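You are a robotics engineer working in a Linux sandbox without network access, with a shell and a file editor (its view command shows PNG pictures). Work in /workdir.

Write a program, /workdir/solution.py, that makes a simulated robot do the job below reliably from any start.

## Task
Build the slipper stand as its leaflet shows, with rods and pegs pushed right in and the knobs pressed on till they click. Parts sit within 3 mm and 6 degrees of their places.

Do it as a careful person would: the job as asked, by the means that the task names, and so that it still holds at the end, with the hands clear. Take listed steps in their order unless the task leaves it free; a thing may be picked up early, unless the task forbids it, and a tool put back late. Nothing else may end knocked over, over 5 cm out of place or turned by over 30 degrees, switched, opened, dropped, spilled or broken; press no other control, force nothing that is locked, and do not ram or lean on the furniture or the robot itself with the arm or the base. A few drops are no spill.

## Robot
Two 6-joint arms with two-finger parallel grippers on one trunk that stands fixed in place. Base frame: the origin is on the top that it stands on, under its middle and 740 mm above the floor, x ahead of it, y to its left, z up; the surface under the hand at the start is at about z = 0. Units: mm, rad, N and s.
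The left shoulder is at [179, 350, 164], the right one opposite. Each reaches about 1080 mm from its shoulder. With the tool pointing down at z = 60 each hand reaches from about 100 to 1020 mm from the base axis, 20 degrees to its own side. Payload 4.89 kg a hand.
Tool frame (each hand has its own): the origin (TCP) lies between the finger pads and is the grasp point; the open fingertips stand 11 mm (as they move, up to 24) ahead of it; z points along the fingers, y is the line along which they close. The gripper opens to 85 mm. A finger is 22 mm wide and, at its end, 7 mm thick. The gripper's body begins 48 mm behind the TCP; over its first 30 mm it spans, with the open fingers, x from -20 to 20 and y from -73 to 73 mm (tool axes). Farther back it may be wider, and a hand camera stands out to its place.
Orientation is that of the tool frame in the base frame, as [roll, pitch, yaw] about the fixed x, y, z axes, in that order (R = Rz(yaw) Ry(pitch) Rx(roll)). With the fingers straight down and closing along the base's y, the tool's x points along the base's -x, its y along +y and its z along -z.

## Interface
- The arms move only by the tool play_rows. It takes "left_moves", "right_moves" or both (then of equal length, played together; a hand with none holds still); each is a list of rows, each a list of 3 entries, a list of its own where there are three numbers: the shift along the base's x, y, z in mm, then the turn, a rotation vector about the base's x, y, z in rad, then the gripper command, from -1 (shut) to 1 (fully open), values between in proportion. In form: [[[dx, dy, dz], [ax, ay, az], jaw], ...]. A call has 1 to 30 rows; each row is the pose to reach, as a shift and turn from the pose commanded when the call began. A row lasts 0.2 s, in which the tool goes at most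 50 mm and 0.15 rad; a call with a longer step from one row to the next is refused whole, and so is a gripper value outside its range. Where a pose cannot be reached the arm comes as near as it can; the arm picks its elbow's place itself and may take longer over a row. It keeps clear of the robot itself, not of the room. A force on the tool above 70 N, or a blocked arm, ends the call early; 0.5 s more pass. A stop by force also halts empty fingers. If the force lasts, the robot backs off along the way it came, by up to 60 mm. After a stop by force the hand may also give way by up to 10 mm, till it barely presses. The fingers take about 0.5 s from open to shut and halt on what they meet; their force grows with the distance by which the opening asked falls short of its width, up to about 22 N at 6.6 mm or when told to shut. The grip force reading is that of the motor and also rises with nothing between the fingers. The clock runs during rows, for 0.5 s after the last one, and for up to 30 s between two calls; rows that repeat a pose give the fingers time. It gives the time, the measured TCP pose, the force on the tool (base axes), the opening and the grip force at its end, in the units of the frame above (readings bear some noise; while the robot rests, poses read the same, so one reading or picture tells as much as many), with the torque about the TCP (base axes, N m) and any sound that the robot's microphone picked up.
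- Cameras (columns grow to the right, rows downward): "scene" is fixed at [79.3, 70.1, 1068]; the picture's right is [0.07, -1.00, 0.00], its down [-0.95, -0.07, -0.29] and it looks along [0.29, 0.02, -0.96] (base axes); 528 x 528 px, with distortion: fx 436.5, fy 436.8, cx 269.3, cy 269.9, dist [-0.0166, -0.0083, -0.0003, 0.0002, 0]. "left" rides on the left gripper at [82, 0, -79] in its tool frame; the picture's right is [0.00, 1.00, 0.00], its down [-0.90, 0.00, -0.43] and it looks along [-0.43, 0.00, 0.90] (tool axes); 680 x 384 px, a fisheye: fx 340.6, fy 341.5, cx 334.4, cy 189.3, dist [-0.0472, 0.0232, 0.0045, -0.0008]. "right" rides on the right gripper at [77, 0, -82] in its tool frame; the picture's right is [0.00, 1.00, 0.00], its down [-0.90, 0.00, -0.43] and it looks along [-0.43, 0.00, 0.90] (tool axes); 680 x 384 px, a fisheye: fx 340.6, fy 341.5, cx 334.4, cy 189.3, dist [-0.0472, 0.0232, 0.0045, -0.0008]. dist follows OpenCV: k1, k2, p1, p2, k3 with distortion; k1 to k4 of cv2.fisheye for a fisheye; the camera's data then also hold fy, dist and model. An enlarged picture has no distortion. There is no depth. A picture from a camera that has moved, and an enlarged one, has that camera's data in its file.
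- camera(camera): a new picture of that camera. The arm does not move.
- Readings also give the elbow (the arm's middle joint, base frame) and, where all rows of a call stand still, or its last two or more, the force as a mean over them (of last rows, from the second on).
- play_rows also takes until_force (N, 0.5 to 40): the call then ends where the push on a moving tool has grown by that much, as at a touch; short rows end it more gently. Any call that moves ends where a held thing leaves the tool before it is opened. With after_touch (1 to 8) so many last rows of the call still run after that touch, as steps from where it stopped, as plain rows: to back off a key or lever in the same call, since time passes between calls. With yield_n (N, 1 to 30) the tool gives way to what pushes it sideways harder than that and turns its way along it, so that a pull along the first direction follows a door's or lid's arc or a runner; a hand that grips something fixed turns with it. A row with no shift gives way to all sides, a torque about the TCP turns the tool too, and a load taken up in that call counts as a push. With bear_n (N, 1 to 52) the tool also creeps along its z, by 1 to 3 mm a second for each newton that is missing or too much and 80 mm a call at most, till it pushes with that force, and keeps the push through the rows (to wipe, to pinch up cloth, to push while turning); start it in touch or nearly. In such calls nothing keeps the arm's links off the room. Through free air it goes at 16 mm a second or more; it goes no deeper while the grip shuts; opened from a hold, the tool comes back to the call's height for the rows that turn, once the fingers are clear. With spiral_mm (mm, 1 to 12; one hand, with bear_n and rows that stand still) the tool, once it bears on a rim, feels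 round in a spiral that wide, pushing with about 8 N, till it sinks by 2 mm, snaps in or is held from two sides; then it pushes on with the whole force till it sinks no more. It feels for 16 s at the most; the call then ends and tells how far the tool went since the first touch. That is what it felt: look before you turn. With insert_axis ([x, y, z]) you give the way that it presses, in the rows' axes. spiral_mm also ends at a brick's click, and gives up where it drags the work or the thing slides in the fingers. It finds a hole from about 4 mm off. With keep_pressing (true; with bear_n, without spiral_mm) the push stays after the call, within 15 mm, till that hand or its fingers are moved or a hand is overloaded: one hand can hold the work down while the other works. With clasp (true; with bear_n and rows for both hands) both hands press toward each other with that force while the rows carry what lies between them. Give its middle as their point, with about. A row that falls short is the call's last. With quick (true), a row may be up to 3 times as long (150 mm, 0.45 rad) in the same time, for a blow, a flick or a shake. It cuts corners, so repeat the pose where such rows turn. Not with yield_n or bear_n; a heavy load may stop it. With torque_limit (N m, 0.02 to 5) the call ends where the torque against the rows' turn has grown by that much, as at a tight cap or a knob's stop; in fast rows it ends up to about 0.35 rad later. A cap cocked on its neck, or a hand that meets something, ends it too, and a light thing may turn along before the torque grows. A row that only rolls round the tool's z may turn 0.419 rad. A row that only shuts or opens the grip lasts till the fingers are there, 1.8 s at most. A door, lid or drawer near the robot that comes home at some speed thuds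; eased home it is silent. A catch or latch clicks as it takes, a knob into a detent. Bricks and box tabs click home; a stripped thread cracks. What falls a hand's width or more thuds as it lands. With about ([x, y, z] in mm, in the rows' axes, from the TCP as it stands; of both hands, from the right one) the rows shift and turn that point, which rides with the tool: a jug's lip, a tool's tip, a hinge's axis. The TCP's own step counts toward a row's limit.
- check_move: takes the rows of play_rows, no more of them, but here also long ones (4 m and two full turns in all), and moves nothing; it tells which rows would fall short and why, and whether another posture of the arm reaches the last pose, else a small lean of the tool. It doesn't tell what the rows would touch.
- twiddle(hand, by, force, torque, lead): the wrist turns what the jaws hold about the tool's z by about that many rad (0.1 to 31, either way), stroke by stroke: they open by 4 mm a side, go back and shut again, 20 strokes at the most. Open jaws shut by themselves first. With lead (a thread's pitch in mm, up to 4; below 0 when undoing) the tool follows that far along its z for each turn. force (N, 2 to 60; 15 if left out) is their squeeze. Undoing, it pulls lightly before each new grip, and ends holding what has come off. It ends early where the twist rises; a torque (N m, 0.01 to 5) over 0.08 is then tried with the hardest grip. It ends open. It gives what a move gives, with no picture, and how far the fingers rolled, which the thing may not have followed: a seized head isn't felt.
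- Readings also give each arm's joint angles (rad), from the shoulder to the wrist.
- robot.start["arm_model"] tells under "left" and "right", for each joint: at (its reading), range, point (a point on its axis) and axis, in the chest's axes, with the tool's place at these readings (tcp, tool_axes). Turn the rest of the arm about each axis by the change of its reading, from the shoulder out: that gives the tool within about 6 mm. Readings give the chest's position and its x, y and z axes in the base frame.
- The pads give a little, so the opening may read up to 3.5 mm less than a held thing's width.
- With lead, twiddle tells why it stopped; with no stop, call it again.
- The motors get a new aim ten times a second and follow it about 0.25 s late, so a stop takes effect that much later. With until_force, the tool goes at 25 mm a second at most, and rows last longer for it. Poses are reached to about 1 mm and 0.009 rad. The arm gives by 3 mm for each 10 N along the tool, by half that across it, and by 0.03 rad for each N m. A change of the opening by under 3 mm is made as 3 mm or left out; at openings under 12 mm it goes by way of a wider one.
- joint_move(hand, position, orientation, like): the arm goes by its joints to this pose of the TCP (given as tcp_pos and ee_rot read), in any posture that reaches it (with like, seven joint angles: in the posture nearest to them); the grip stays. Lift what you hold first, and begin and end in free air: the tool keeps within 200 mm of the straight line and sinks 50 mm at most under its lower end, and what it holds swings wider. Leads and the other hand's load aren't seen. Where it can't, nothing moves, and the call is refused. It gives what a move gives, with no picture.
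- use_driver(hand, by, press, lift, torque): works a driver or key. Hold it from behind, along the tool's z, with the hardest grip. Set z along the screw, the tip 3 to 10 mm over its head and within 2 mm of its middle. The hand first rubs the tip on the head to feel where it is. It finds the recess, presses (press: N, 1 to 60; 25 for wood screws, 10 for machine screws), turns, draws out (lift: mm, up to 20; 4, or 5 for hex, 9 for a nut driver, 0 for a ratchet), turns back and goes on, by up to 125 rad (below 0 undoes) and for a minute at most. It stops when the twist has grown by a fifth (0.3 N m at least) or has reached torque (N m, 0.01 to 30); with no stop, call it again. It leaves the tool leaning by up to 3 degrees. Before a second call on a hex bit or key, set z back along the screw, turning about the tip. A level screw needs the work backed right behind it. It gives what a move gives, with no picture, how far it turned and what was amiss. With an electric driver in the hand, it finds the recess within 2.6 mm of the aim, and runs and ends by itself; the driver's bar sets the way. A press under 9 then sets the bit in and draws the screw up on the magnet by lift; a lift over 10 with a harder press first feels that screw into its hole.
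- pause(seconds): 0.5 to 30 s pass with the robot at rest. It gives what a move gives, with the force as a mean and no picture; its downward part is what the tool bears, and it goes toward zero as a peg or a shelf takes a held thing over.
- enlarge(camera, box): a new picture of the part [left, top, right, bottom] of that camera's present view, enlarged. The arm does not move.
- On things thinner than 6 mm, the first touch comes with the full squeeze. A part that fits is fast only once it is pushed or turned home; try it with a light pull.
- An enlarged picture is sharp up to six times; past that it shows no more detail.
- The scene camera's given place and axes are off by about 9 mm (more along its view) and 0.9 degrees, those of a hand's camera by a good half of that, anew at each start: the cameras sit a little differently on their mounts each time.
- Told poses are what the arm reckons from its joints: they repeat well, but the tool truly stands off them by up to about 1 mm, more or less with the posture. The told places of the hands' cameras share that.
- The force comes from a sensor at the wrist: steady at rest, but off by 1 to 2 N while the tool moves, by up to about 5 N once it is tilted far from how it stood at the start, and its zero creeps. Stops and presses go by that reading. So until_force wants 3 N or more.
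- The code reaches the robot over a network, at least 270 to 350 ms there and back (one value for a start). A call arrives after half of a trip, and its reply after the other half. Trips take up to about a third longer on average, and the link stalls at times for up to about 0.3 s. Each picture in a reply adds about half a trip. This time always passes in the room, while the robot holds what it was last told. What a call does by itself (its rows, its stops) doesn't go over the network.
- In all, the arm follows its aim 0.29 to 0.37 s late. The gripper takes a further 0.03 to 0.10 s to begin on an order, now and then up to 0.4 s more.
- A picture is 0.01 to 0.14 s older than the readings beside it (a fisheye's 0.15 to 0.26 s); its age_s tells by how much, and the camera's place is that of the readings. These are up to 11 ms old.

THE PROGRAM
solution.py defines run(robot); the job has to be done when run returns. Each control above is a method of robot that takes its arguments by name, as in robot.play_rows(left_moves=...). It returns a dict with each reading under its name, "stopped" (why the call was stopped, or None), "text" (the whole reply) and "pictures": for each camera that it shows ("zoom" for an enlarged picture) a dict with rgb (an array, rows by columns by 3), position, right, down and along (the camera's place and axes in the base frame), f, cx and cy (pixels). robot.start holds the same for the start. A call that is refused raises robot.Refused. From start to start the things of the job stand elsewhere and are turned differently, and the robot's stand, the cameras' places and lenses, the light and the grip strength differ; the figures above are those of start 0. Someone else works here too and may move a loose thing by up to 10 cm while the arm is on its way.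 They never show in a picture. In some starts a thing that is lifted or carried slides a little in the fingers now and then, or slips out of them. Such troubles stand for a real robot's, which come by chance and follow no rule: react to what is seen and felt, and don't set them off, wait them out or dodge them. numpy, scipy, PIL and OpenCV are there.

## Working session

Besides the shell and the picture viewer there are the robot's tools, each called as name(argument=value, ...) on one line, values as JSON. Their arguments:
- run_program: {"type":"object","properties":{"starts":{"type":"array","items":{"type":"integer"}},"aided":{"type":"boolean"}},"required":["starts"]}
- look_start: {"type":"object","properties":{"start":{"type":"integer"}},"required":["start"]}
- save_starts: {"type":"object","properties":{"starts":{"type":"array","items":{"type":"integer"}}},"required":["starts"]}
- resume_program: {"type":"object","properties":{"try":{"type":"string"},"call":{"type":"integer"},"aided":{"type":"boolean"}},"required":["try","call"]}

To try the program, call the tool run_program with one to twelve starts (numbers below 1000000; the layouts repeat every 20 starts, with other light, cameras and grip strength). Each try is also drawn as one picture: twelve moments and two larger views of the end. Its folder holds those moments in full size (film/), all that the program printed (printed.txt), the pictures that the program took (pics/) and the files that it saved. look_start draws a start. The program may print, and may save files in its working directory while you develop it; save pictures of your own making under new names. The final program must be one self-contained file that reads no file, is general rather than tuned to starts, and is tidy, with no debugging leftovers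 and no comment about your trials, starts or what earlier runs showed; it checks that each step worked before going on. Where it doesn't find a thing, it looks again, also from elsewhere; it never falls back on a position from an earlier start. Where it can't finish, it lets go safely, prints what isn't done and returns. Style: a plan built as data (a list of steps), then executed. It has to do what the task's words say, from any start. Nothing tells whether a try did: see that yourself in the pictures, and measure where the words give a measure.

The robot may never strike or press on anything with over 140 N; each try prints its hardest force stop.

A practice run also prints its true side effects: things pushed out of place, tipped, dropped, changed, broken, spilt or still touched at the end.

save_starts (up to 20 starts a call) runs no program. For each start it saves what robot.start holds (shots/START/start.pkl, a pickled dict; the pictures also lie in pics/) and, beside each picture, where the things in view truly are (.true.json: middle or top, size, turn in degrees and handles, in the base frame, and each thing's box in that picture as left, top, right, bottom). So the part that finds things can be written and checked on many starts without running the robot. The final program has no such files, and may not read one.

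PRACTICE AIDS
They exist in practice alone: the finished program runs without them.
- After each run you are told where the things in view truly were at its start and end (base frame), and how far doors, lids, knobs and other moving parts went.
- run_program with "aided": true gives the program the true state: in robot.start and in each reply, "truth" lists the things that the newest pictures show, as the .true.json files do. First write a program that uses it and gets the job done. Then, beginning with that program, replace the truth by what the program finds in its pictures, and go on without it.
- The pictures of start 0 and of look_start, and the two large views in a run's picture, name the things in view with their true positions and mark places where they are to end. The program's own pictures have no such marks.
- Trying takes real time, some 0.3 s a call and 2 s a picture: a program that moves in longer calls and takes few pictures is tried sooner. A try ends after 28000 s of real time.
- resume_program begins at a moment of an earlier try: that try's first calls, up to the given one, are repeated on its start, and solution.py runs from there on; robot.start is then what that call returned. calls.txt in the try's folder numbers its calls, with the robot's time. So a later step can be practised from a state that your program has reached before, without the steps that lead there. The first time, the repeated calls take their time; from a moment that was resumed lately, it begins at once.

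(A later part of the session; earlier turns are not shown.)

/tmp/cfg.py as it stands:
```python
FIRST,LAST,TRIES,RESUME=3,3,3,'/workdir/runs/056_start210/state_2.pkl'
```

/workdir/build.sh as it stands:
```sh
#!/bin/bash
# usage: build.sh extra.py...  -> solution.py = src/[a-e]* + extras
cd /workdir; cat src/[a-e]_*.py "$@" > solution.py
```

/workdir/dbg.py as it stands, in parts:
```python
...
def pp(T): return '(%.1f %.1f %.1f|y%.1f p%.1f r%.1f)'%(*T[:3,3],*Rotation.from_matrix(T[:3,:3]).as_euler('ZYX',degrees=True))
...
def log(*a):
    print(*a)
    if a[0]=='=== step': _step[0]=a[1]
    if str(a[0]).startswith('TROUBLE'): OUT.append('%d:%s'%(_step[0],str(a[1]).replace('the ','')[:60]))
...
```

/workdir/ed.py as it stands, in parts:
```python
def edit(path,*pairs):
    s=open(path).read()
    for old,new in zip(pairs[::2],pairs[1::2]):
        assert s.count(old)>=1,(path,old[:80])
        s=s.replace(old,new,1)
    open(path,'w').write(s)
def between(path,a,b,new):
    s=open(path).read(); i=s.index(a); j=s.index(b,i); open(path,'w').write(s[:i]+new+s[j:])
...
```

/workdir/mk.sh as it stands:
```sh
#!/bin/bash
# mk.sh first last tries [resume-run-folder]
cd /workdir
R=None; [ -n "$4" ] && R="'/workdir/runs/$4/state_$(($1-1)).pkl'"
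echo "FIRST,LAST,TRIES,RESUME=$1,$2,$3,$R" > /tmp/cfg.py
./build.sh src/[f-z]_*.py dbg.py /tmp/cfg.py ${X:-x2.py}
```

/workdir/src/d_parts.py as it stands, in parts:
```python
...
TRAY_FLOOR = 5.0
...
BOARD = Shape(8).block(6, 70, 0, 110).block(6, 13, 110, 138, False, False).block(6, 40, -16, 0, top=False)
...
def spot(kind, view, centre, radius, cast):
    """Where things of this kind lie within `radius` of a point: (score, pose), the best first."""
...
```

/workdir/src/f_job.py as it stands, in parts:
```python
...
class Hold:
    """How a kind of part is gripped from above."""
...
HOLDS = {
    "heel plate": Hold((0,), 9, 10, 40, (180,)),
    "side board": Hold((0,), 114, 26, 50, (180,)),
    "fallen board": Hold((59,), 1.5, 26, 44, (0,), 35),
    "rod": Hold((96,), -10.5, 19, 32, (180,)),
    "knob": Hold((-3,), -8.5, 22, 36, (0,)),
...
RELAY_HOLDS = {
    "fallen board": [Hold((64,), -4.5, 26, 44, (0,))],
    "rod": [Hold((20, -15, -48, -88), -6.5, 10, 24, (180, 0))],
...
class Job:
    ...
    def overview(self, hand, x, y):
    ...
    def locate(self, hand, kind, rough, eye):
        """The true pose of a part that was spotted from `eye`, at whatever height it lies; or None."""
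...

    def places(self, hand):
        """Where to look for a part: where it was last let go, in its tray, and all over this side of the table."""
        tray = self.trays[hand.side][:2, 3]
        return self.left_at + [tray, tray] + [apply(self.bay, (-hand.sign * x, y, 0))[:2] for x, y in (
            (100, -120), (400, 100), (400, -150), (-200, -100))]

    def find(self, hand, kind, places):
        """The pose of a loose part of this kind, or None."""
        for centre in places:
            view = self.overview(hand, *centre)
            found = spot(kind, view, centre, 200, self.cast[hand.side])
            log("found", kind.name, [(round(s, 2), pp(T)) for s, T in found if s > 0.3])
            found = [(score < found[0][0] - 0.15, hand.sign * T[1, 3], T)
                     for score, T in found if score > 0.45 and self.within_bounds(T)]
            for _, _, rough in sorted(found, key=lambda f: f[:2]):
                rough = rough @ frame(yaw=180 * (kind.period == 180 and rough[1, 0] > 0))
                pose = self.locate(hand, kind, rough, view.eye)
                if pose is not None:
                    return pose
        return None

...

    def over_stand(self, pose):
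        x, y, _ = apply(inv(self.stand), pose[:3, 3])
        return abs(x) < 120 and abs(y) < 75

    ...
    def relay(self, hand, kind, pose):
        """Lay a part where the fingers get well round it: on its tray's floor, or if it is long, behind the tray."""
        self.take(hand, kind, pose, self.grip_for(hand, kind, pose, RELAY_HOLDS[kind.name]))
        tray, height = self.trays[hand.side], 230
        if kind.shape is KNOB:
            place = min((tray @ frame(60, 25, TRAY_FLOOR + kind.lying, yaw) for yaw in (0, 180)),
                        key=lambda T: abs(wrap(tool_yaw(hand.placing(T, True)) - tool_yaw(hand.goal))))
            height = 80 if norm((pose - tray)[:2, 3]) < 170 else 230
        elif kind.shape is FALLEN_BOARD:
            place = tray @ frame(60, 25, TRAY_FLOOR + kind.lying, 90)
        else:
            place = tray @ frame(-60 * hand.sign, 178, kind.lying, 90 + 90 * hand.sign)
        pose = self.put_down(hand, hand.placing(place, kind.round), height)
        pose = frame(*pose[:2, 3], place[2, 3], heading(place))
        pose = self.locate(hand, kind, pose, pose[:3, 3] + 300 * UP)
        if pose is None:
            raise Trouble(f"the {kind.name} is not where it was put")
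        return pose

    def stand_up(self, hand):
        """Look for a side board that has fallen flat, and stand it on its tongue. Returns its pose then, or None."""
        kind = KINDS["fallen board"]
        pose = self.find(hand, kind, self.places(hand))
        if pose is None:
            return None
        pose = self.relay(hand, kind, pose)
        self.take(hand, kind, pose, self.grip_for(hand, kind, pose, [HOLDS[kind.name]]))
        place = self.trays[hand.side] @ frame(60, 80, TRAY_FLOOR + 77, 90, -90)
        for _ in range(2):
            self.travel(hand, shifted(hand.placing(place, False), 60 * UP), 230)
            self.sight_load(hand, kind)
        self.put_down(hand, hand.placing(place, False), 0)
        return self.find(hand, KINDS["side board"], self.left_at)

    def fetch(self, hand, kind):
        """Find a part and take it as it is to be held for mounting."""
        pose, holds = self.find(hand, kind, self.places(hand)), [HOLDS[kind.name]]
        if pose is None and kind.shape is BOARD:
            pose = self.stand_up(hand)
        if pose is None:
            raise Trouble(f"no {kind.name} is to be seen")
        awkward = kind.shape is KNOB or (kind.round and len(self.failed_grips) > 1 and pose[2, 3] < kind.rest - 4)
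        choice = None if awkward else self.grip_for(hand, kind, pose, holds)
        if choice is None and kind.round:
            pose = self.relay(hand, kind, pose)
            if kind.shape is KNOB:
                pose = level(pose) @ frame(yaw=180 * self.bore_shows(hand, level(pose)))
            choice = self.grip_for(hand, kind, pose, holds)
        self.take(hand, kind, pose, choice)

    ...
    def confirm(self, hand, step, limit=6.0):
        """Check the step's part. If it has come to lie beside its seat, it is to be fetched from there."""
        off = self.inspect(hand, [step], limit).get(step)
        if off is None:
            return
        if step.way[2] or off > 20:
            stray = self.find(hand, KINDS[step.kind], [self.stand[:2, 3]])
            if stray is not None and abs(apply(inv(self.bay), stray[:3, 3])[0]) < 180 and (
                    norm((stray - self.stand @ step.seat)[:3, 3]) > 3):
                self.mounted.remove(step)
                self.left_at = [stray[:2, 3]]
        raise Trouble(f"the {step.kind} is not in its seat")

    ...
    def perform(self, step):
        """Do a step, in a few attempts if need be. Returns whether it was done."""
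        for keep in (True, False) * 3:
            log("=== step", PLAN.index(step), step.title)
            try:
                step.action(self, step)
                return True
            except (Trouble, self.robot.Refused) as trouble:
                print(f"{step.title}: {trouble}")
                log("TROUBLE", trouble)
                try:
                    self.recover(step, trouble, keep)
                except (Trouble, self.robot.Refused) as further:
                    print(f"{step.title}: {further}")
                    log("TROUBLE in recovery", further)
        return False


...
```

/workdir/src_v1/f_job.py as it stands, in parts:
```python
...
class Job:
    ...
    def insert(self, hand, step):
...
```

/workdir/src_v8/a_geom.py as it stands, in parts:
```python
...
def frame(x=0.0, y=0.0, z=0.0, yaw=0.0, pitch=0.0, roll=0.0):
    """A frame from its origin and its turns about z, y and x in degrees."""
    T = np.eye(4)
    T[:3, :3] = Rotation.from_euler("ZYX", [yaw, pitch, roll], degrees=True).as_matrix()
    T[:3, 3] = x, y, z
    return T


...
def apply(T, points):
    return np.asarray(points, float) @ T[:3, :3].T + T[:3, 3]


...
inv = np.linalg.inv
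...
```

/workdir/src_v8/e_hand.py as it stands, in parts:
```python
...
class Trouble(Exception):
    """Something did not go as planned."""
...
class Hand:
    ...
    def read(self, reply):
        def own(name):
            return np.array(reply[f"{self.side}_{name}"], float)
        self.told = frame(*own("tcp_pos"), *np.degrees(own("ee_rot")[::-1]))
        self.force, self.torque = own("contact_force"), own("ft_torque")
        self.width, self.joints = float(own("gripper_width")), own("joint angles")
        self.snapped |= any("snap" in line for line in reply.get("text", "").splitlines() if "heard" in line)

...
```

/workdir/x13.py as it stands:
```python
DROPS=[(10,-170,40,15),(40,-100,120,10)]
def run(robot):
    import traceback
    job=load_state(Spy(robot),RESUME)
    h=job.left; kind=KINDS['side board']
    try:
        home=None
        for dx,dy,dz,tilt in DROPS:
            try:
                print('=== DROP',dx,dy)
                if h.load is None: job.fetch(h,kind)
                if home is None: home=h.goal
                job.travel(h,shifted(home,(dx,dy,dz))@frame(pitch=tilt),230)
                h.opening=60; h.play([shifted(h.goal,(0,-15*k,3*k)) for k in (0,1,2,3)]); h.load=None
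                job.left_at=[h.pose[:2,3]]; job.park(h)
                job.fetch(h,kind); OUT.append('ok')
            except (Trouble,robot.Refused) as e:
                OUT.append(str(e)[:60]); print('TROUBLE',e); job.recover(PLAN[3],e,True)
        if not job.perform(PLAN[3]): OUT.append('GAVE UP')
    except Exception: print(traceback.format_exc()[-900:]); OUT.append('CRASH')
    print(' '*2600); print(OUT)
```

View /workdir/runs/062_start210/film.png

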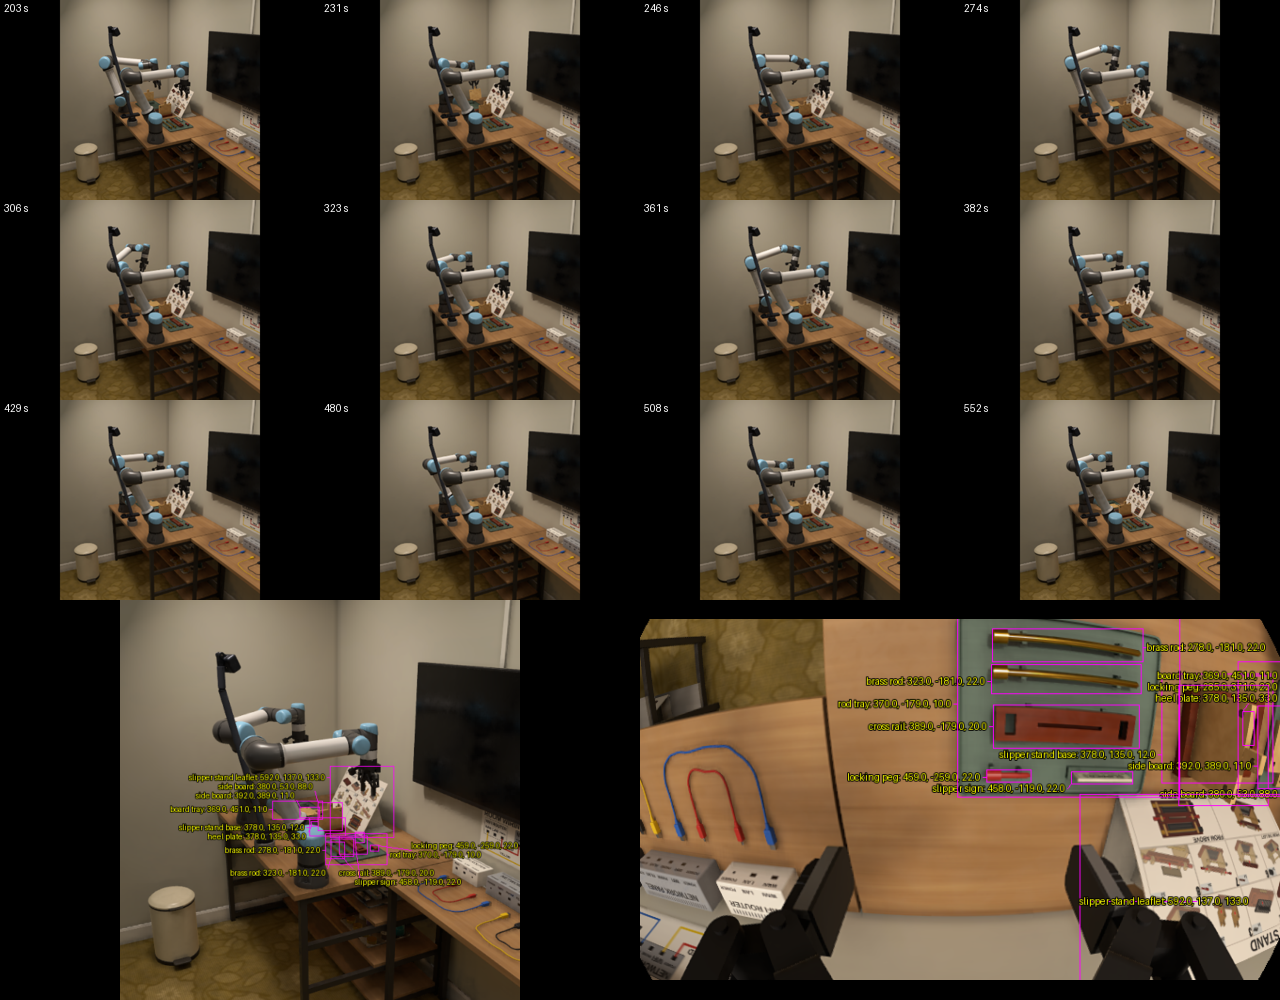

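```bash
cd /workdir; grep -v "fit[0-9]* .*~" runs/062_start210/printed.txt | cut -c1-220 | tail -14 | cut -c1-220; for k in "side board" "heel plate" "rod" "knob" "cross rail" "peg" "sign"; do echo -n "$k: "; cat runs/05[1-6]*/printed.txt | grep "^found $k \[" | sed 's/^found [a-z ]*\[(\([0-9.]*\),.*/\1/' | sort -n | head -12 | tr '\n' ' '; echo; done
```

```text
   #307 l n20  [452.0, 388.8, 106.6] F [0.3, 0.4, -1.5] M [-0.06, -0.07, 0.0] w 26.0 
   #308 l n1  [451.8, 388.8, 65.3] F [0.4, 0.3, -1.1] M [-0.04, -0.05, 0.01] w 26.0 
   #309 l n10 {'until_force': 4} [452.2, 389.2, 30.4] F [0.1, 0.2, 0.3] M [0.02, -0.11, 0.02] w 26.0 stopped in row 10 (left hand): TOUCH
   #310 l n3  [452.2, 389.2, 30.3] F [0.2, 0.0, 0.3] M [0.0, 0.02, 0.0] w 41.1 
   #311 l n1  [451.6, 389.1, 70.1] F [0.5, 0.7, -0.8] M [-0.09, 0.08, -0.01] w 41.1 
settle False [-0.43  0.25 -0.3 ]
   #313 l n5  [383.2, 389.0, 248.9] F [1.0, 0.5, -0.6] M [-0.05, 0.12, -0.02] w 41.1 
   #315 l n6  [445.0, 361.6, 239.6] F [-0.9, 0.2, -0.1] M [-0.07, -0.11, 0.0] w 41.1 
   fit248 FALLEN_BOARD (389.0 389.4 10.7|y0.1 p-0.0 r0.0) 0.66
left side board: there is no grip on the fallen board
TROUBLE there is no grip on the fallen board
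   #319 l n8  [378.5, 448.4, 330.0] F [0.1, 0.1, -0.4] M [-0.01, 0.0, -0.01] w 41.1 
                                                                                                                                                                                                                            
['the left hand was stopped: out of reach', 'the left hand was stopped: out of reach', '3:there is no grip on fallen board', 'GAVE UP']
side board: 0.44 0.45 0.45 0.45 0.45 0.47 0.47 0.47 0.47 0.48 0.48 0.48 
heel plate: 0.61 0.67 0.68 0.68 0.68 0.68 0.68 0.69 0.7 0.7 0.7 0.71 
rod: 0.67 0.68 0.68 0.68 0.69 0.69 0.69 0.72 0.72 0.72 0.72 0.73 
knob: 0.68 0.68 0.68 0.68 0.69 0.69 0.69 0.69 0.69 0.69 0.69 0.69 
cross rail: 0.84 0.85 0.85 0.85 0.85 0.85 0.85 0.85 0.85 0.86 0.86 0.86 
peg: 0.7 0.71 0.71 0.71 0.71 0.71 0.71 0.72 0.72 0.72 0.72 0.72 
sign: 0.33 0.33 0.34 0.34 0.34 0.34 0.38 0.39 0.39 0.39 0.4 0.4 
```

```bash
cd /workdir; cat > /tmp/e.py <<'EOF'
import sys; sys.path.insert(0,'/workdir')
from ed import *
edit(J,'[Hold((64,), -4.5, 26, 44, (0,))]','[Hold((64,), -4.5, 26, 44, (0, 180))]',
 'place = tray @ frame(60, 25, TRAY_FLOOR + kind.lying, 90)','place = tray @ frame(52, 35, TRAY_FLOOR + kind.lying)',
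 'frame(60, 80, TRAY_FLOOR + 77, 90, -90)','frame(60, 35, TRAY_FLOOR + 77, 180, -90)')
between(J,'    def find(self','    def over_stand(','''    def find(self, hand, kind, centre):
        """The pose of a loose part of this kind round a point of the table, or None."""
        view = self.overview(hand, *centre)
        found = spot(kind, view, centre, 200, self.cast[hand.side])
        log("found", kind.name, [(round(s, 2), pp(T)) for s, T in found if s > 0.3])
        least = 0.55 if kind.colour is wood else 0.45
        found = [(score < found[0][0] - 0.15, hand.sign * T[1, 3], T)
                 for score, T in found if score > least and self.within_bounds(hand, T)]
        for _, _, rough in sorted(found, key=lambda f: f[:2]):
            rough = rough @ frame(yaw=180 * (kind.period == 180 and rough[1, 0] > 0))
            pose = self.locate(hand, kind, rough, view.eye)
            if pose is not None:
                return pose
        return None

    def search(self, hand, kind):
        """Look for a part where it was last let go, in its tray, and all over this side of the table."""
        tray = self.trays[hand.side][:2, 3]
        for centre in self.left_at + [tray, tray] + [apply(self.bay, (-hand.sign * x, y, 0))[:2] for x, y in (
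                (100, -120), (400, 100), (400, -150), (-200, -100))]:
            pose = self.find(hand, kind, centre)
            if pose is None and kind.shape is BOARD:
                pose = self.stand_up(hand, centre)
            if pose is not None:
                return pose
        raise Trouble(f"no {kind.name} is to be seen")

    def within_bounds(self, hand, pose):
        """Whether this is a place for a loose part: off the leaflet, the walls, the other arm and what is mounted."""
        x, y, _ = apply(inv(self.bay), pose[:3, 3])
        among_mounted = self.over_stand(pose) and len(self.mounted) > 1
        return -580 < hand.sign * x < 260 and -260 < y < (135 if abs(x) < 260 else 225) and not among_mounted

''')
between(J,'    def places(self','    def find(self','')
edit(J,'''    def stand_up(self, hand):
''','''    def stand_up(self, hand, centre):
''','''        pose = self.find(hand, kind, self.places(hand))
        if pose is None:
            return None
''','''        pose = self.find(hand, kind, centre)
        if pose is None:
            return None
''','KINDS["side board"], self.left_at)','KINDS["side board"], place[:2, 3])',
'''        pose, holds = self.find(hand, kind, self.places(hand)), [HOLDS[kind.name]]
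        if pose is None and kind.shape is BOARD:
            pose = self.stand_up(hand)
        if pose is None:
            raise Trouble(f"no {kind.name} is to be seen")
''','''        pose, holds = self.search(hand, kind), [HOLDS[kind.name]]
''','KINDS[step.kind], [self.stand[:2, 3]])','KINDS[step.kind], self.stand[:2, 3])')
EOF
python /tmp/e.py; grep -n "self.find(\|within_bounds\|places(" src/f_job.py
python - <<'EOF'
import glob,re,collections
# score of the best candidate in nominal runs
s=[]
for f in glob.glob('/workdir/runs/0[2345]*/printed.txt'):
    L=open(f).read().split('\n')
    for i,l in enumerate(L):
        m=re.match(r"found side board \[(.*)\]",l)
        if m:
            c=[(float(a),float(x),float(y)) for a,x,y in re.findall(r"\(([\d.]+), '\(([-\d.]+) ([-\d.]+)",l)]
            for k in L[i+1:i+14]:
                g=re.search(r"BOARD \(([-\d.]+) ([-\d.]+) .*\) ([\d.]+)$",k)
                if g and float(g[3])>0.55:
                    d=[(abs(x-float(g[1]))+abs(y-float(g[2])),a) for a,x,y in c]
                    if d and min(d)[0]<25: s.append((min(d)[1],f.split('/')[3]))
                    break
s.sort(); print(len(s),s[:15])
EOF
```

```text
386:                 for score, T in found if score > least and self.within_bounds(hand, T)]
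399:            pose = self.find(hand, kind, centre)
406:    def within_bounds(self, hand, pose):
500:        pose = self.find(hand, kind, centre)
510:        return self.find(hand, KINDS["side board"], place[:2, 3])
781:            stray = self.find(hand, KINDS[step.kind], self.stand[:2, 3])
238 [(0.73, '051_start9'), (0.74, '027_start9'), (0.74, '056_start216'), (0.74, '058_start216'), (0.74, '059_start216'), (0.75, '027_start10'), (0.75, '027_start6'), (0.75, '027_start7'), (0.75, '036_start23'), (0.75, '036_start29'), (0.75, '037_start20'), (0.75, '037_start39'), (0.75, '037_start45'), (0.75, '039_start42'), (0.75, '044_start69')]
```

```bash
cd /workdir; X=x13.py ./mk.sh 3 3 3 056_start210; sed -i 's/for keep in (True, False) \* 3:/for keep in (True,):/' solution.py; python -m py_compile solution.py
```

```text
(no output)
```

resume_program(try="056_start210", call=115)

```text
start 210: the program ran to its end; ended at 508 s after 165 calls; force stops 0; side effects: none; picture: runs/063_start210/film.png
truly, at the start (base frame, mm): slipper stand base middle [364.0, 156.0, 12.0], turned -84.0 degrees; heel plate middle [409.0, 391.0, 20.0], turned -90.0 degrees; cross rail middle [389.0, -179.0, 20.0], turned -90.0 degrees; slipper sign middle [458.0, -119.0, 22.0], turned -90.0 degrees; side board middle [404.0, 563.0, 86.0], turned -90.0 degrees; brass rod middle [278.0, -181.0, 22.0], turned 0.0 degrees; locking peg middle [284.0, 371.0, 22.0], turned -179.0 degrees; side board middle [404.0, 503.0, 86.0], turned -90.0 degrees; brass rod middle [323.0, -181.0, 22.0], turned 0.0 degrees; locking peg middle [459.0, -259.0, 22.0], turned -172.0 degrees; rod knob middle [285.0, 534.0, 22.0], turned 0.0 degrees; rod knob middle [285.0, 464.0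, 22.0], turned 1.0 degrees; board tray middle [369.0, 451.0, 11.0], turned -90.0 degrees; rod tray middle [370.0, -179.0, 10.0], turned -90.0 degrees; slipper stand leaflet middle [592.0, 137.0, 133.0], turned -90.0 degrees
truly, at the end (base frame, mm): slipper stand base middle [378.0, 135.0, 12.0], turned -88.0 degrees; heel plate middle [378.0, 135.0, 33.0], turned -88.0 degrees; cross rail middle [389.0, -179.0, 20.0], turned -90.0 degrees; slipper sign middle [458.0, -119.0, 22.0], turned -90.0 degrees; side board middle [375.0, 215.0, 88.0], turned -88.0 degrees; brass rod middle [278.0, -181.0, 22.0], turned 0.0 degrees; locking peg middle [285.0, 371.0, 22.0], turned 180.0 degrees; side board middle [380.0, 53.0, 88.0], turned -88.0 degrees; brass rod middle [323.0, -181.0, 22.0], turned 0.0 degrees; locking peg middle [459.0, -259.0, 22.0], turned -172.0 degrees; rod knob middle [258.0, 563.0, 16.0], turned -167.0 degrees; rod knob middle [285.0, 464.0, 22.0], turned 1.0 degrees; slipper stand leaflet middle [592.0, 137.0, 133.0], turned -90.0 degrees; rod tray middle [370.0, -179.0, 10.0], turned -90.0 degrees
                                                                                                                                                                                                                                                                                                                                                                                                                                                                                                                                                                                                                                                                                                                                                                                                                                                                                                                                                                                                                                                                                                                                                                                                                                                                                                       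                                                                                                                                                                                                                                                                                                                                                                                                                                                                                                                                                                                                                                                                                                                                                                                                                                                                                                                                                                                                                                                                                                                                                                                                                                                                               
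['ok', 'ok']
```

```bash
cd /workdir; grep -v "fit[0-9]* .*~" runs/063_start210/printed.txt | cut -c1-190 | sed -n 18,150p
```

```text
   #132 l n5  [413.8, 392.8, 239.8] F [0.6, 0.4, -1.6] M [-0.05, 0.09, -0.04] w 26.0 
   #133 l n4  [413.9, 348.3, 249.0] F [0.9, 0.3, -0.8] M [-0.09, 0.12, -0.07] w 60.0 
   #134 l n16  [378.9, 448.7, 329.4] F [-0.1, -0.5, -0.2] M [0.09, -0.03, 0.0] w 60.0 
   #135 l n4  [465.6, 348.0, 422.2] F [-0.1, -0.6, 0.3] M [0.05, -0.02, -0.03] w 60.0 
found side board [(0.51, '(547.0 355.5 22.0|y90.4 p0.0 r0.0)'), (0.49, '(472.0 444.0 22.0|y170.9 p0.0 r0.0)'), (0.47, '(277.0 397.5 22.0|y0.0 p0.0 r0.0)'), (0.45, '(428.5 454.5 22.0|y90.4 p0
   #137 l n1  [465.5, 348.2, 422.2] F [-0.1, -0.7, 0.0] M [0.07, -0.01, -0.02] w 60.0 
found fallen board [(0.75, '(415.0 441.0 17.0|y89.3 p0.0 r0.0)'), (0.38, '(545.5 420.0 17.0|y0.0 p0.0 r0.0)'), (0.34, '(308.5 477.0 17.0|y1.8 p0.0 r0.0)'), (0.31, '(296.5 384.0 17.0|y5.4 p0.
   #139 l n5  [409.5, 439.9, 254.2] F [0.4, 0.3, 0.3] M [-0.04, 0.04, -0.01] w 60.0 
   #141 l n6  [471.5, 413.2, 245.5] F [-1.1, 0.1, 0.6] M [-0.06, -0.17, 0.0] w 60.0 
   fit006 FALLEN_BOARD (414.4 441.6 18.6|y90.0 p-0.1 r-0.1) 0.35
   fit009 FALLEN_BOARD (414.4 441.0 21.1|y90.1 p-7.9 r-0.4) 0.75
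grip (64.0 0.0 18.8|y180.0 p0.0 r180.0) 364
   #144 l n20  [413.4, 489.3, 127.9] F [0.0, -0.4, 0.8] M [0.05, -0.02, 0.01] w 44.0 
   #145 l n1  [413.2, 494.5, 93.1] F [-0.2, -0.6, 0.8] M [0.07, -0.04, 0.0] w 44.0 
   fit012 FALLEN_BOARD (414.4 441.0 21.5|y90.0 p-7.8 r-0.2) 0.92
   #147 l n1  [413.0, 496.2, 78.7] F [0.0, 0.0, 0.5] M [-0.01, 0.0, 0.03] w 44.0 
   #148 l n6 {'until_force': 5} [412.7, 500.3, 49.3] F [-0.2, -0.6, 1.0] M [0.07, -0.05, 0.01] w 44.0 
   fit013 FALLEN_BOARD (414.1 441.0 21.8|y90.1 p-7.9 r-0.0) 0.89
   #150 l n3  [412.8, 500.4, 48.9] F [-0.5, -0.5, 0.1] M [0.15, -0.08, 0.01] w 26.0 
width 26.0 force [-0.5 -0.5  0.1]
   #151 l n4  [412.9, 500.7, 89.0] F [-0.6, -0.1, -1.6] M [0.11, -0.11, -0.02] w 26.0 
width 26.0 force [-0.6 -0.4 -1.7] [ 0.17 -0.09 -0.01] load (63.8 0.0 18.8|y180.0 p0.0 r180.0)
   #153 l n20  [403.5, 388.8, 230.0] F [-0.1, 0.4, -1.3] M [-0.1, -0.08, 0.0] w 26.0 
   #154 l n12  [397.9, 333.2, 65.1] F [-0.1, 0.3, -0.9] M [-0.13, -0.03, 0.02] w 26.0 
   #155 l n10 {'until_force': 4} [397.4, 332.9, 30.3] F [0.1, -0.9, -0.6] M [0.02, 0.01, 0.0] w 26.0 stopped in row 10 (left hand): TOUCH
   #156 l n3  [397.4, 332.9, 30.4] F [0.2, -0.7, 0.5] M [0.1, 0.03, 0.01] w 41.1 
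   #157 l n1  [397.9, 333.0, 69.9] F [-0.3, 0.3, -0.3] M [-0.06, -0.04, -0.02] w 41.1 
settle False [-0.03 -0.07 -0.4 ]
   #159 l n15  [393.3, 396.7, 248.2] F [0.0, 0.3, -0.2] M [-0.04, -0.02, -0.01] w 41.1 
   #161 l n6  [454.7, 369.8, 239.8] F [-1.0, -0.8, -0.1] M [0.08, -0.13, -0.02] w 41.1 
   fit014 FALLEN_BOARD (398.2 396.4 10.8|y-89.7 p0.1 r0.1) 0.86
grip (73.2 0.0 20.3|y180.0 p-35.0 r180.0) 352
   #164 l n14  [397.3, 296.5, 67.9] F [-1.5, -0.7, 2.3] M [-0.09, -0.22, -0.11] w 44.4 
   fit017 FALLEN_BOARD (398.0 395.7 11.1|y-89.7 p-0.2 r0.0) 0.96
   #166 l n1  [397.5, 304.5, 56.1] F [-0.6, -0.8, 2.3] M [-0.07, -0.11, -0.03] w 44.4 
   #167 l n7 {'until_force': 5} [397.6, 320.9, 31.5] F [-1.1, -0.7, 2.0] M [-0.06, -0.18, -0.05] w 44.4 
   fit018 FALLEN_BOARD (398.1 395.7 11.3|y-89.7 p-0.2 r-0.0) 0.81
   #169 l n3  [396.7, 321.4, 31.2] F [-1.3, -0.7, 1.8] M [-0.04, -0.17, 0.06] w 26.0 
width 26.0 force [-1.3 -0.7  1.8]
   #170 l n4  [396.8, 321.5, 71.5] F [-1.2, -0.5, 0.5] M [-0.19, -0.2, -0.09] w 26.0 
width 26.0 force [-1.  -0.5  0.7] [-0.2  -0.18 -0.06] load (48.6 0.0 58.3|y180.0 p35.0 r180.0)
   #172 l n2  [397.6, 275.2, 137.1] F [-0.5, -0.1, 0.6] M [-0.24, -0.09, -0.03] w 26.0 
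   #173 l n20  [397.3, 322.4, 230.2] F [0.6, -0.5, -1.7] M [0.09, -0.01, 0.0] w 26.0 
   #174 l n18  [398.0, 368.7, 215.5] F [-1.0, -0.8, 1.9] M [-0.3, -0.14, -0.1] w 26.0 
   fit020 FALLEN_BOARD (398.3 388.9 140.1|y11.3 p-89.8 r78.7) 0.90
load (49.9 -0.6 59.3|y180.0 p35.0 r180.0) 0.9
   #176 l n3  [397.7, 369.0, 217.0] F [-1.1, -0.7, 2.1] M [-0.34, -0.17, -0.14] w 26.0 
load (49.9 -0.6 59.4|y179.9 p35.1 r180.0) 0.9
   #178 l n1  [397.3, 369.3, 192.2] F [-0.8, -0.9, 1.8] M [-0.3, -0.12, -0.07] w 26.0 
   #179 l n10 {'until_force': 4} [396.9, 368.9, 157.4] F [-1.9, -1.2, 3.9] M [-0.27, -0.2, -0.16] w 26.0 stopped in row 10 (left hand): TOUCH
   #180 l n3  [396.9, 368.9, 157.4] F [-1.6, -1.0, 3.6] M [-0.31, -0.18, -0.18] w 41.1 
   #181 l n1  [397.2, 335.7, 180.4] F [-1.1, -0.6, 3.2] M [-0.3, -0.14, -0.12] w 41.1 
settle False [-0.17 -0.51  0.  ]
   #183 l n20  [451.7, 377.9, 403.9] F [0.1, -0.2, 0.1] M [0.03, 0.01, -0.01] w 41.1 
   #184 l n4  [466.1, 389.0, 422.6] F [-0.7, -0.6, -0.3] M [0.05, -0.08, -0.01] w 41.1 
found side board [(0.92, '(397.5 390.0 22.0|y90.4 p0.0 r0.0)'), (0.52, '(546.0 363.0 22.0|y90.4 p0.0 r0.0)'), (0.5, '(277.5 403.5 22.0|y0.0 p0.0 r0.0)'), (0.46, '(277.5 493.5 22.0|y0.0 p0.0 
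   #186 l n3  [392.3, 324.9, 354.6] F [0.3, -0.3, 1.0] M [0.03, 0.02, 0.02] w 41.1 
   #188 l n7  [454.6, 301.3, 338.4] F [-0.6, -0.6, 1.2] M [0.0, -0.14, -0.04] w 41.1 
   fit022 BOARD (397.2 389.1 21.0|y-89.9 p0.1 r-0.1) 0.80
grip (0.0 0.0 137.3|y-0.0 p0.0 r180.0) 339
   #191 l n20  [396.6, 387.7, 238.4] F [-0.2, 0.3, 0.4] M [-0.04, -0.03, 0.02] w 50.3 
   #192 l n1  [395.8, 388.4, 203.2] F [0.4, -0.3, 0.3] M [0.03, 0.03, 0.0] w 50.3 
   fit025 BOARD (397.4 389.5 21.2|y-89.9 p0.0 r0.1) 0.87
   #194 l n1  [396.0, 388.2, 188.4] F [0.5, -0.4, 0.6] M [0.06, 0.05, 0.01] w 50.3 
   #195 l n6 {'until_force': 5} [396.1, 388.2, 158.8] F [0.3, 0.1, 0.2] M [0.0, 0.02, 0.03] w 50.3 
   fit026 BOARD (397.4 389.4 21.3|y-89.9 p-0.1 r0.0) 0.80
   #197 l n3  [396.1, 388.2, 159.0] F [-0.1, -0.1, 1.2] M [0.04, -0.04, 0.02] w 26.0 
width 26.0 force [-0.1 -0.1  1.2]
   #198 l n4  [396.0, 388.2, 198.1] F [0.4, 0.2, -1.8] M [-0.03, 0.05, -0.02] w 26.0 
width 26.0 force [ 0.5  0.1 -1.7] [-0.01  0.06 -0.03] load (0.4 -0.0 137.8|y-0.0 p0.0 r180.0)
=== DROP 40 -100
   #200 l n4  [443.7, 463.0, 319.8] F [1.0, -0.2, -2.4] M [0.0, 0.13, -0.04] w 26.0 
   #201 l n4  [444.4, 417.9, 328.3] F [0.8, 0.8, -0.5] M [-0.14, 0.12, -0.05] w 60.4 heard: thud
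   #202 l n14  [378.8, 448.8, 329.4] F [0.3, -0.1, 0.3] M [0.0, 0.02, 0.01] w 60.0 
   #203 l n3  [465.5, 417.9, 422.1] F [-0.4, -0.5, -0.2] M [0.05, -0.05, -0.02] w 60.4 
found side board [(0.61, '(546.0 369.6 22.0|y92.3 p0.0 r0.0)'), (0.47, '(280.5 479.1 22.0|y0.0 p0.0 r0.0)'), (0.43, '(358.5 551.1 22.0|y92.3 p0.0 r0.0)'), (0.43, '(483.0 435.6 22.0|y0.0 p0.0
   #205 l n1  [465.5, 418.0, 422.1] F [-0.5, -0.4, -0.4] M [0.03, -0.06, 0.0] w 60.4 
found fallen board [(0.7, '(348.0 560.1 17.0|y155.4 p0.0 r0.0)'), (0.34, '(564.0 425.1 17.0|y94.6 p0.0 r0.0)'), (0.31, '(307.5 479.1 17.0|y3.6 p0.0 r0.0)')]
   #207 l n6  [354.8, 558.1, 254.6] F [0.1, 0.0, 0.2] M [0.01, 0.0, -0.02] w 60.4 
   #209 l n6  [415.1, 527.1, 241.5] F [-0.9, -0.8, -0.2] M [0.08, -0.11, -0.05] w 60.4 
   fit027 FALLEN_BOARD (350.2 557.2 27.3|y154.3 p-0.0 r-0.1) 0.94
grip (64.0 0.0 18.8|y180.0 p0.0 r180.0) 285
   #212 l n20  [316.1, 572.4, 205.3] F [1.4, 0.0, -0.2] M [0.0, 0.15, 0.0] w 44.4 
   #213 l n8  [291.4, 583.2, 91.4] F [0.8, 0.7, 0.3] M [-0.11, 0.08, 0.0] w 44.4 
   fit030 FALLEN_BOARD (349.7 557.2 28.1|y154.3 p0.1 r-0.1) 0.96
   #215 l n1  [290.7, 583.5, 76.8] F [0.3, 0.1, 0.1] M [-0.02, 0.02, 0.01] w 44.4 
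   #216 l n6 {'until_force': 5} [291.1, 583.6, 46.9] F [0.1, 0.1, 0.4] M [-0.03, 0.01, 0.03] w 44.4 
   fit031 FALLEN_BOARD (349.7 557.2 28.3|y154.3 p0.0 r0.0) 0.94
   #218 l n3  [291.0, 583.5, 47.0] F [0.1, 0.3, 0.8] M [-0.04, 0.02, 0.01] w 26.0 
width 26.0 force [0.1 0.3 0.8]
   #219 l n4  [290.1, 583.1, 86.1] F [0.7, 0.0, -1.8] M [0.04, 0.18, -0.01] w 26.0 
width 26.0 force [ 0.4 -0.2 -1.9] [ 0.06  0.15 -0.02] load (63.8 0.0 19.0|y180.0 p0.0 r180.0)
   #221 l n20  [346.6, 454.3, 229.8] F [-0.1, 0.3, -1.7] M [0.01, -0.11, 0.0] w 26.0 
   #222 l n19  [398.1, 332.8, 64.8] F [0.5, 0.3, -1.0] M [-0.15, 0.07, 0.01] w 26.0 
   #223 l n10 {'until_force': 4} [398.1, 332.7, 30.2] F [0.4, 0.4, 0.5] M [-0.11, 0.08, 0.01] w 26.0 stopped in row 10 (left hand): TOUCH
   #224 l n3  [398.1, 332.7, 30.2] F [0.7, -0.1, -0.1] M [0.01, 0.1, 0.01] w 41.1 
   #225 l n1  [397.7, 333.0, 70.1] F [-0.1, 0.3, -1.1] M [-0.04, -0.03, -0.02] w 41.1 
settle False [-0.23 -0.05 -0.1 ]
   #227 l n15  [393.6, 396.6, 248.6] F [0.4, 0.3, -0.1] M [-0.03, 0.01, -0.02] w 41.1 
   #229 l n6  [455.2, 370.0, 239.5] F [-0.7, -0.3, 0.5] M [0.01, -0.1, -0.03] w 41.1 
   fit032 FALLEN_BOARD (398.3 397.8 10.4|y-89.5 p0.1 r0.2) 0.78
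grip (73.2 0.0 20.3|y180.0 p-35.0 r180.0) 352
   #232 l n14  [398.3, 298.1, 67.9] F [-0.9, -0.1, 2.4] M [-0.13, -0.17, -0.06] w 44.4 
   fit035 FALLEN_BOARD (398.2 397.4 10.8|y-89.5 p-0.1 r0.1) 0.96
   #234 l n1  [397.6, 306.2, 56.1] F [-0.7, -0.2, 2.4] M [-0.15, -0.15, -0.05] w 44.4 
   #235 l n6 {'until_force': 5} [397.2, 322.9, 31.4] F [-0.9, -0.2, 1.6] M [-0.07, -0.17, -0.05] w 44.4 
   fit036 FALLEN_BOARD (398.3 397.1 11.2|y-89.4 p-0.2 r0.0) 0.82
   #237 l n3  [397.2, 322.8, 31.6] F [-1.1, -0.6, 1.6] M [-0.03, -0.22, -0.04] w 26.0 
width 26.0 force [-1.1 -0.6  1.6]
   #238 l n4  [397.1, 322.5, 70.6] F [-0.3, -0.3, 0.2] M [-0.18, -0.07, -0.04] w 26.0 
width 26.0 force [-0.4 -0.2 -0.3] [-0.17 -0.08 -0.04] load (48.3 0.0 59.1|y180.0 p35.0 r180.0)
   #240 l n2  [398.3, 277.2, 136.2] F [-0.9, 0.3, 0.1] M [-0.25, -0.15, -0.09] w 26.0 
   #241 l n20  [397.8, 322.5, 229.6] F [0.7, -0.2, -1.2] M [0.06, 0.02, 0.0] w 26.0 
   #242 l n18  [397.7, 367.9, 215.4] F [-1.1, -0.6, 2.3] M [-0.37, -0.14, -0.11] w 26.0 
   fit038 FALLEN_BOARD (397.8 388.0 140.9|y11.6 p-89.6 r78.4) 0.90
load (49.5 -0.6 59.2|y-180.0 p35.1 r179.9) 0.9
   #244 l n3  [397.1, 368.8, 216.8] F [-0.8, -0.3, 2.3] M [-0.41, -0.13, -0.07] w 26.0 
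load (49.5 -0.7 59.2|y-180.0 p35.2 r180.0) 0.91
   #246 l n1  [397.6, 368.8, 191.6] F [-0.7, -0.7, 2.4] M [-0.37, -0.13, -0.07] w 26.0 
   #247 l n10 {'until_force': 4} [396.9, 369.1, 157.3] F [-0.5, -0.4, 3.7] M [-0.26, -0.13, -0.01] w 26.0 stopped in row 10 (left hand): TOUCH
   #248 l n3  [396.9, 369.0, 157.3] F [-0.2, -0.9, 3.2] M [-0.27, -0.1, -0.02] w 41.1 
   #249 l n1  [397.6, 336.7, 180.4] F [-1.3, -0.2, 3.0] M [-0.3, -0.15, -0.13] w 41.1 
settle False [0.32 0.42 0.03]
   #251 l n20  [451.6, 378.4, 404.5] F [0.6, 0.0, -0.1] M [0.02, 0.06, -0.02] w 41.1 
   #252 l n4  [465.6, 388.9, 422.4] F [-0.4, -0.4, -0.1] M [0.03, -0.05, -0.03] w 41.1 
found side board [(0.92, '(397.5 390.0 22.0|y90.4 p0.0 r0.0)'), (0.52, '(546.0 363.0 22.0|y90.4 p0.0 r0.0)'), (0.52, '(277.5 403.5 22.0|y0.0 p0.0 r0.0)'), (0.45, '(277.5 493.5 22.0|y0.0 p0.0
   #254 l n3  [392.4, 325.6, 354.9] F [0.4, 0.0, 0.6] M [0.01, 0.04, 0.02] w 41.1 
   #256 l n7  [453.9, 301.5, 338.2] F [-1.2, -0.3, 0.6] M [-0.01, -0.19, -0.06] w 41.1 
   fit040 BOARD (396.9 389.1 21.5|y-90.0 p0.1 r-0.0) 0.82
grip (0.0 0.0 137.3|y-0.0 p0.0 r180.0) 338
   #259 l n20  [395.2, 387.8, 239.2] F [0.3, 0.2, 0.2] M [-0.02, 0.02, 0.01] w 50.3 
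   #260 l n1  [394.9, 387.8, 203.2] F [0.8, 0.4, 0.2] M [-0.03, 0.09, 0.0] w 50.3 
   fit043 BOARD (396.9 389.5 21.5|y-90.0 p0.1 r0.0) 0.86
```

```bash
cd /workdir; cp -r src src_v9; ls -d runs/0{36,37,42,47,48,49,50,51,52,53,54,55,56}_* | wc -l; for d in runs/0{27,36,37,42,47,51,52,53,54,55,56}_*; do t=$(grep -E "^[a-z ,]+: (the|no|there|something|a |not)" $d/printed.txt | cut -c1-90 | tr '\n' '|'); [ -n "$t" ] && echo "$(basename $d): $t" | cut -c1-260; done; grep -l "leaves the tool\|left the tool\|thud" runs/0{27,36,37,42,47,51,52,53,54,55,56}_*/printed.txt
```

```text
92
036_start28: back knob: the knob does not go in|
036_start29: left peg: the left hand was stopped: out of reach|left peg: the left hand was stopped: out of reach|left peg: the left hand was stopped: out of reach|left peg: the left hand was stopped: out of reach|left peg: the left hand was stopped: out of rea
036_start31: base, label to the front: the base is not where it was|
036_start34: cross rail: the fingers do not get round the cross rail|
037_start20: base, label to the front: the base is not where it was|sign: the sign does not go in|sign: the sign does not go in|
037_start21: base, label to the front: the base is not where it was|
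037_start54: cross rail: the fingers do not get round the cross rail|
042_start72: base, label to the front: the base is not where it was|
042_start74: front rod: the right hand was stopped: out of reach|front rod: the right hand was stopped: out of reach|front rod: the right hand was stopped: out of reach|front rod: the right hand was stopped: out of reach|front rod: the right hand was stopped: 
042_start79: heel plate: the heel plate is not where it was|
042_start94: front rod: the right hand was stopped: out of reach|front rod: the right hand was stopped: out of reach|front rod: the right hand was stopped: out of reach|front rod: the right hand was stopped: out of reach|front rod: the right hand was stopped: 
047_start114: back rod: the fingers do not get round the rod|back rod: the fingers do not get round the rod|back rod: the fingers do not get round the rod|back rod: the fingers do not get round the rod|back rod: the fingers do not get round the rod|back rod: t
047_start117: base, label to the front: the base is not where it was|
047_start119: heel plate: the fingers do not get round the heel plate|sign: the sign does not go in|
047_start134: cross rail: the fingers do not get round the cross rail|
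047_start154: cross rail: the fingers do not get round the cross rail|
051_start1: back knob: the fingers do not get round the knob|front knob: the fingers do not get round the knob|right peg: the fingers did not close on the peg alone|left peg: the fingers did not close on the peg alone|left peg: the fingers did not close on the
051_start114: back knob: the left hand was stopped: out of reach|back knob: the left hand was stopped: out of reach|back knob: the left hand was stopped: out of reach|back knob: the left hand was stopped: out of reach|back knob: the left hand was stopped: out 
051_start117: base, label to the front: the base is not where it was|back knob: the left hand was stopped: out of reach|front knob: the fingers do not get round the knob|right peg: the fingers did not close on the peg alone|right peg: the fingers did not close
051_start12: back knob: the left hand was stopped: out of reach|back knob: the left hand was stopped: out of reach|front knob: the fingers do not get round the knob|right peg: the fingers did not close on the peg alone|right peg: the fingers did not close on t
051_start14: back knob: the left hand was stopped: out of reach|back knob: the left hand was stopped: out of reach|back knob: the left hand was stopped: out of reach|back knob: the left hand was stopped: out of reach|back knob: the left hand was stopped: out o
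051_start18: right peg: the fingers did not close on the peg alone|right peg: the fingers did not close on the peg alone|right peg: the fingers did not close on the peg alone|right peg: the right hand was stopped: stopped in row 10 (right hand): the arm was bl
051_start5: front rod: the rod is not to be seen|front rod: the rod is not to be seen|back knob: the left hand was stopped: out of reach|right peg: the fingers did not close on the peg alone|right peg: the fingers did not close on the peg alone|right peg: the 
051_start9: right peg: the fingers did not close on the peg alone|left peg: the fingers did not close on the peg alone|left peg: the fingers did not close on the peg alone|
052_start114: cross rail: the fingers do not get round the cross rail|sign: no sign is to be seen|sign: no sign is to be seen|sign: no sign is to be seen|sign: no sign is to be seen|sign: no sign is to be seen|sign: no sign is to be seen|
052_start14: left side board: the left hand was stopped: stopped in row 4 (left hand): the held thing l|cross rail: the fingers do not get round the cross rail|left peg: the peg is not in its seat|
052_start34: cross rail: the fingers do not get round the cross rail|
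052_start5: front knob: the fingers do not get round the knob|
055_start204: sign: the sign does not go in|sign: the sign does not go in|sign: the sign is not in the hand|
055_start206: heel plate: the fingers do not get round the heel plate|sign: the right hand was stopped: stopped in row 4 (right hand): the held thing left the t|sign: the fingers do not get round the sign|
055_start209: heel plate: the heel plate is not where it was|
056_start215: left side board: the left hand was stopped: stopped in row 4 (left hand): the held thing l|
056_start216: left side board: the left hand was stopped: stopped in row 5 (left hand): the held thing l|left side board: the left hand was stopped: out of reach|left side board: the left hand was stopped: out of reach|left side board: the left hand was stoppe
056_start219: right peg: the fingers did not close on the peg alone|
runs/027_start13/printed.txt
runs/027_start6/printed.txt
runs/052_start14/printed.txt
runs/052_start5/printed.txt
runs/055_start206/printed.txt
runs/056_start215/printed.txt
runs/056_start216/printed.txt
```

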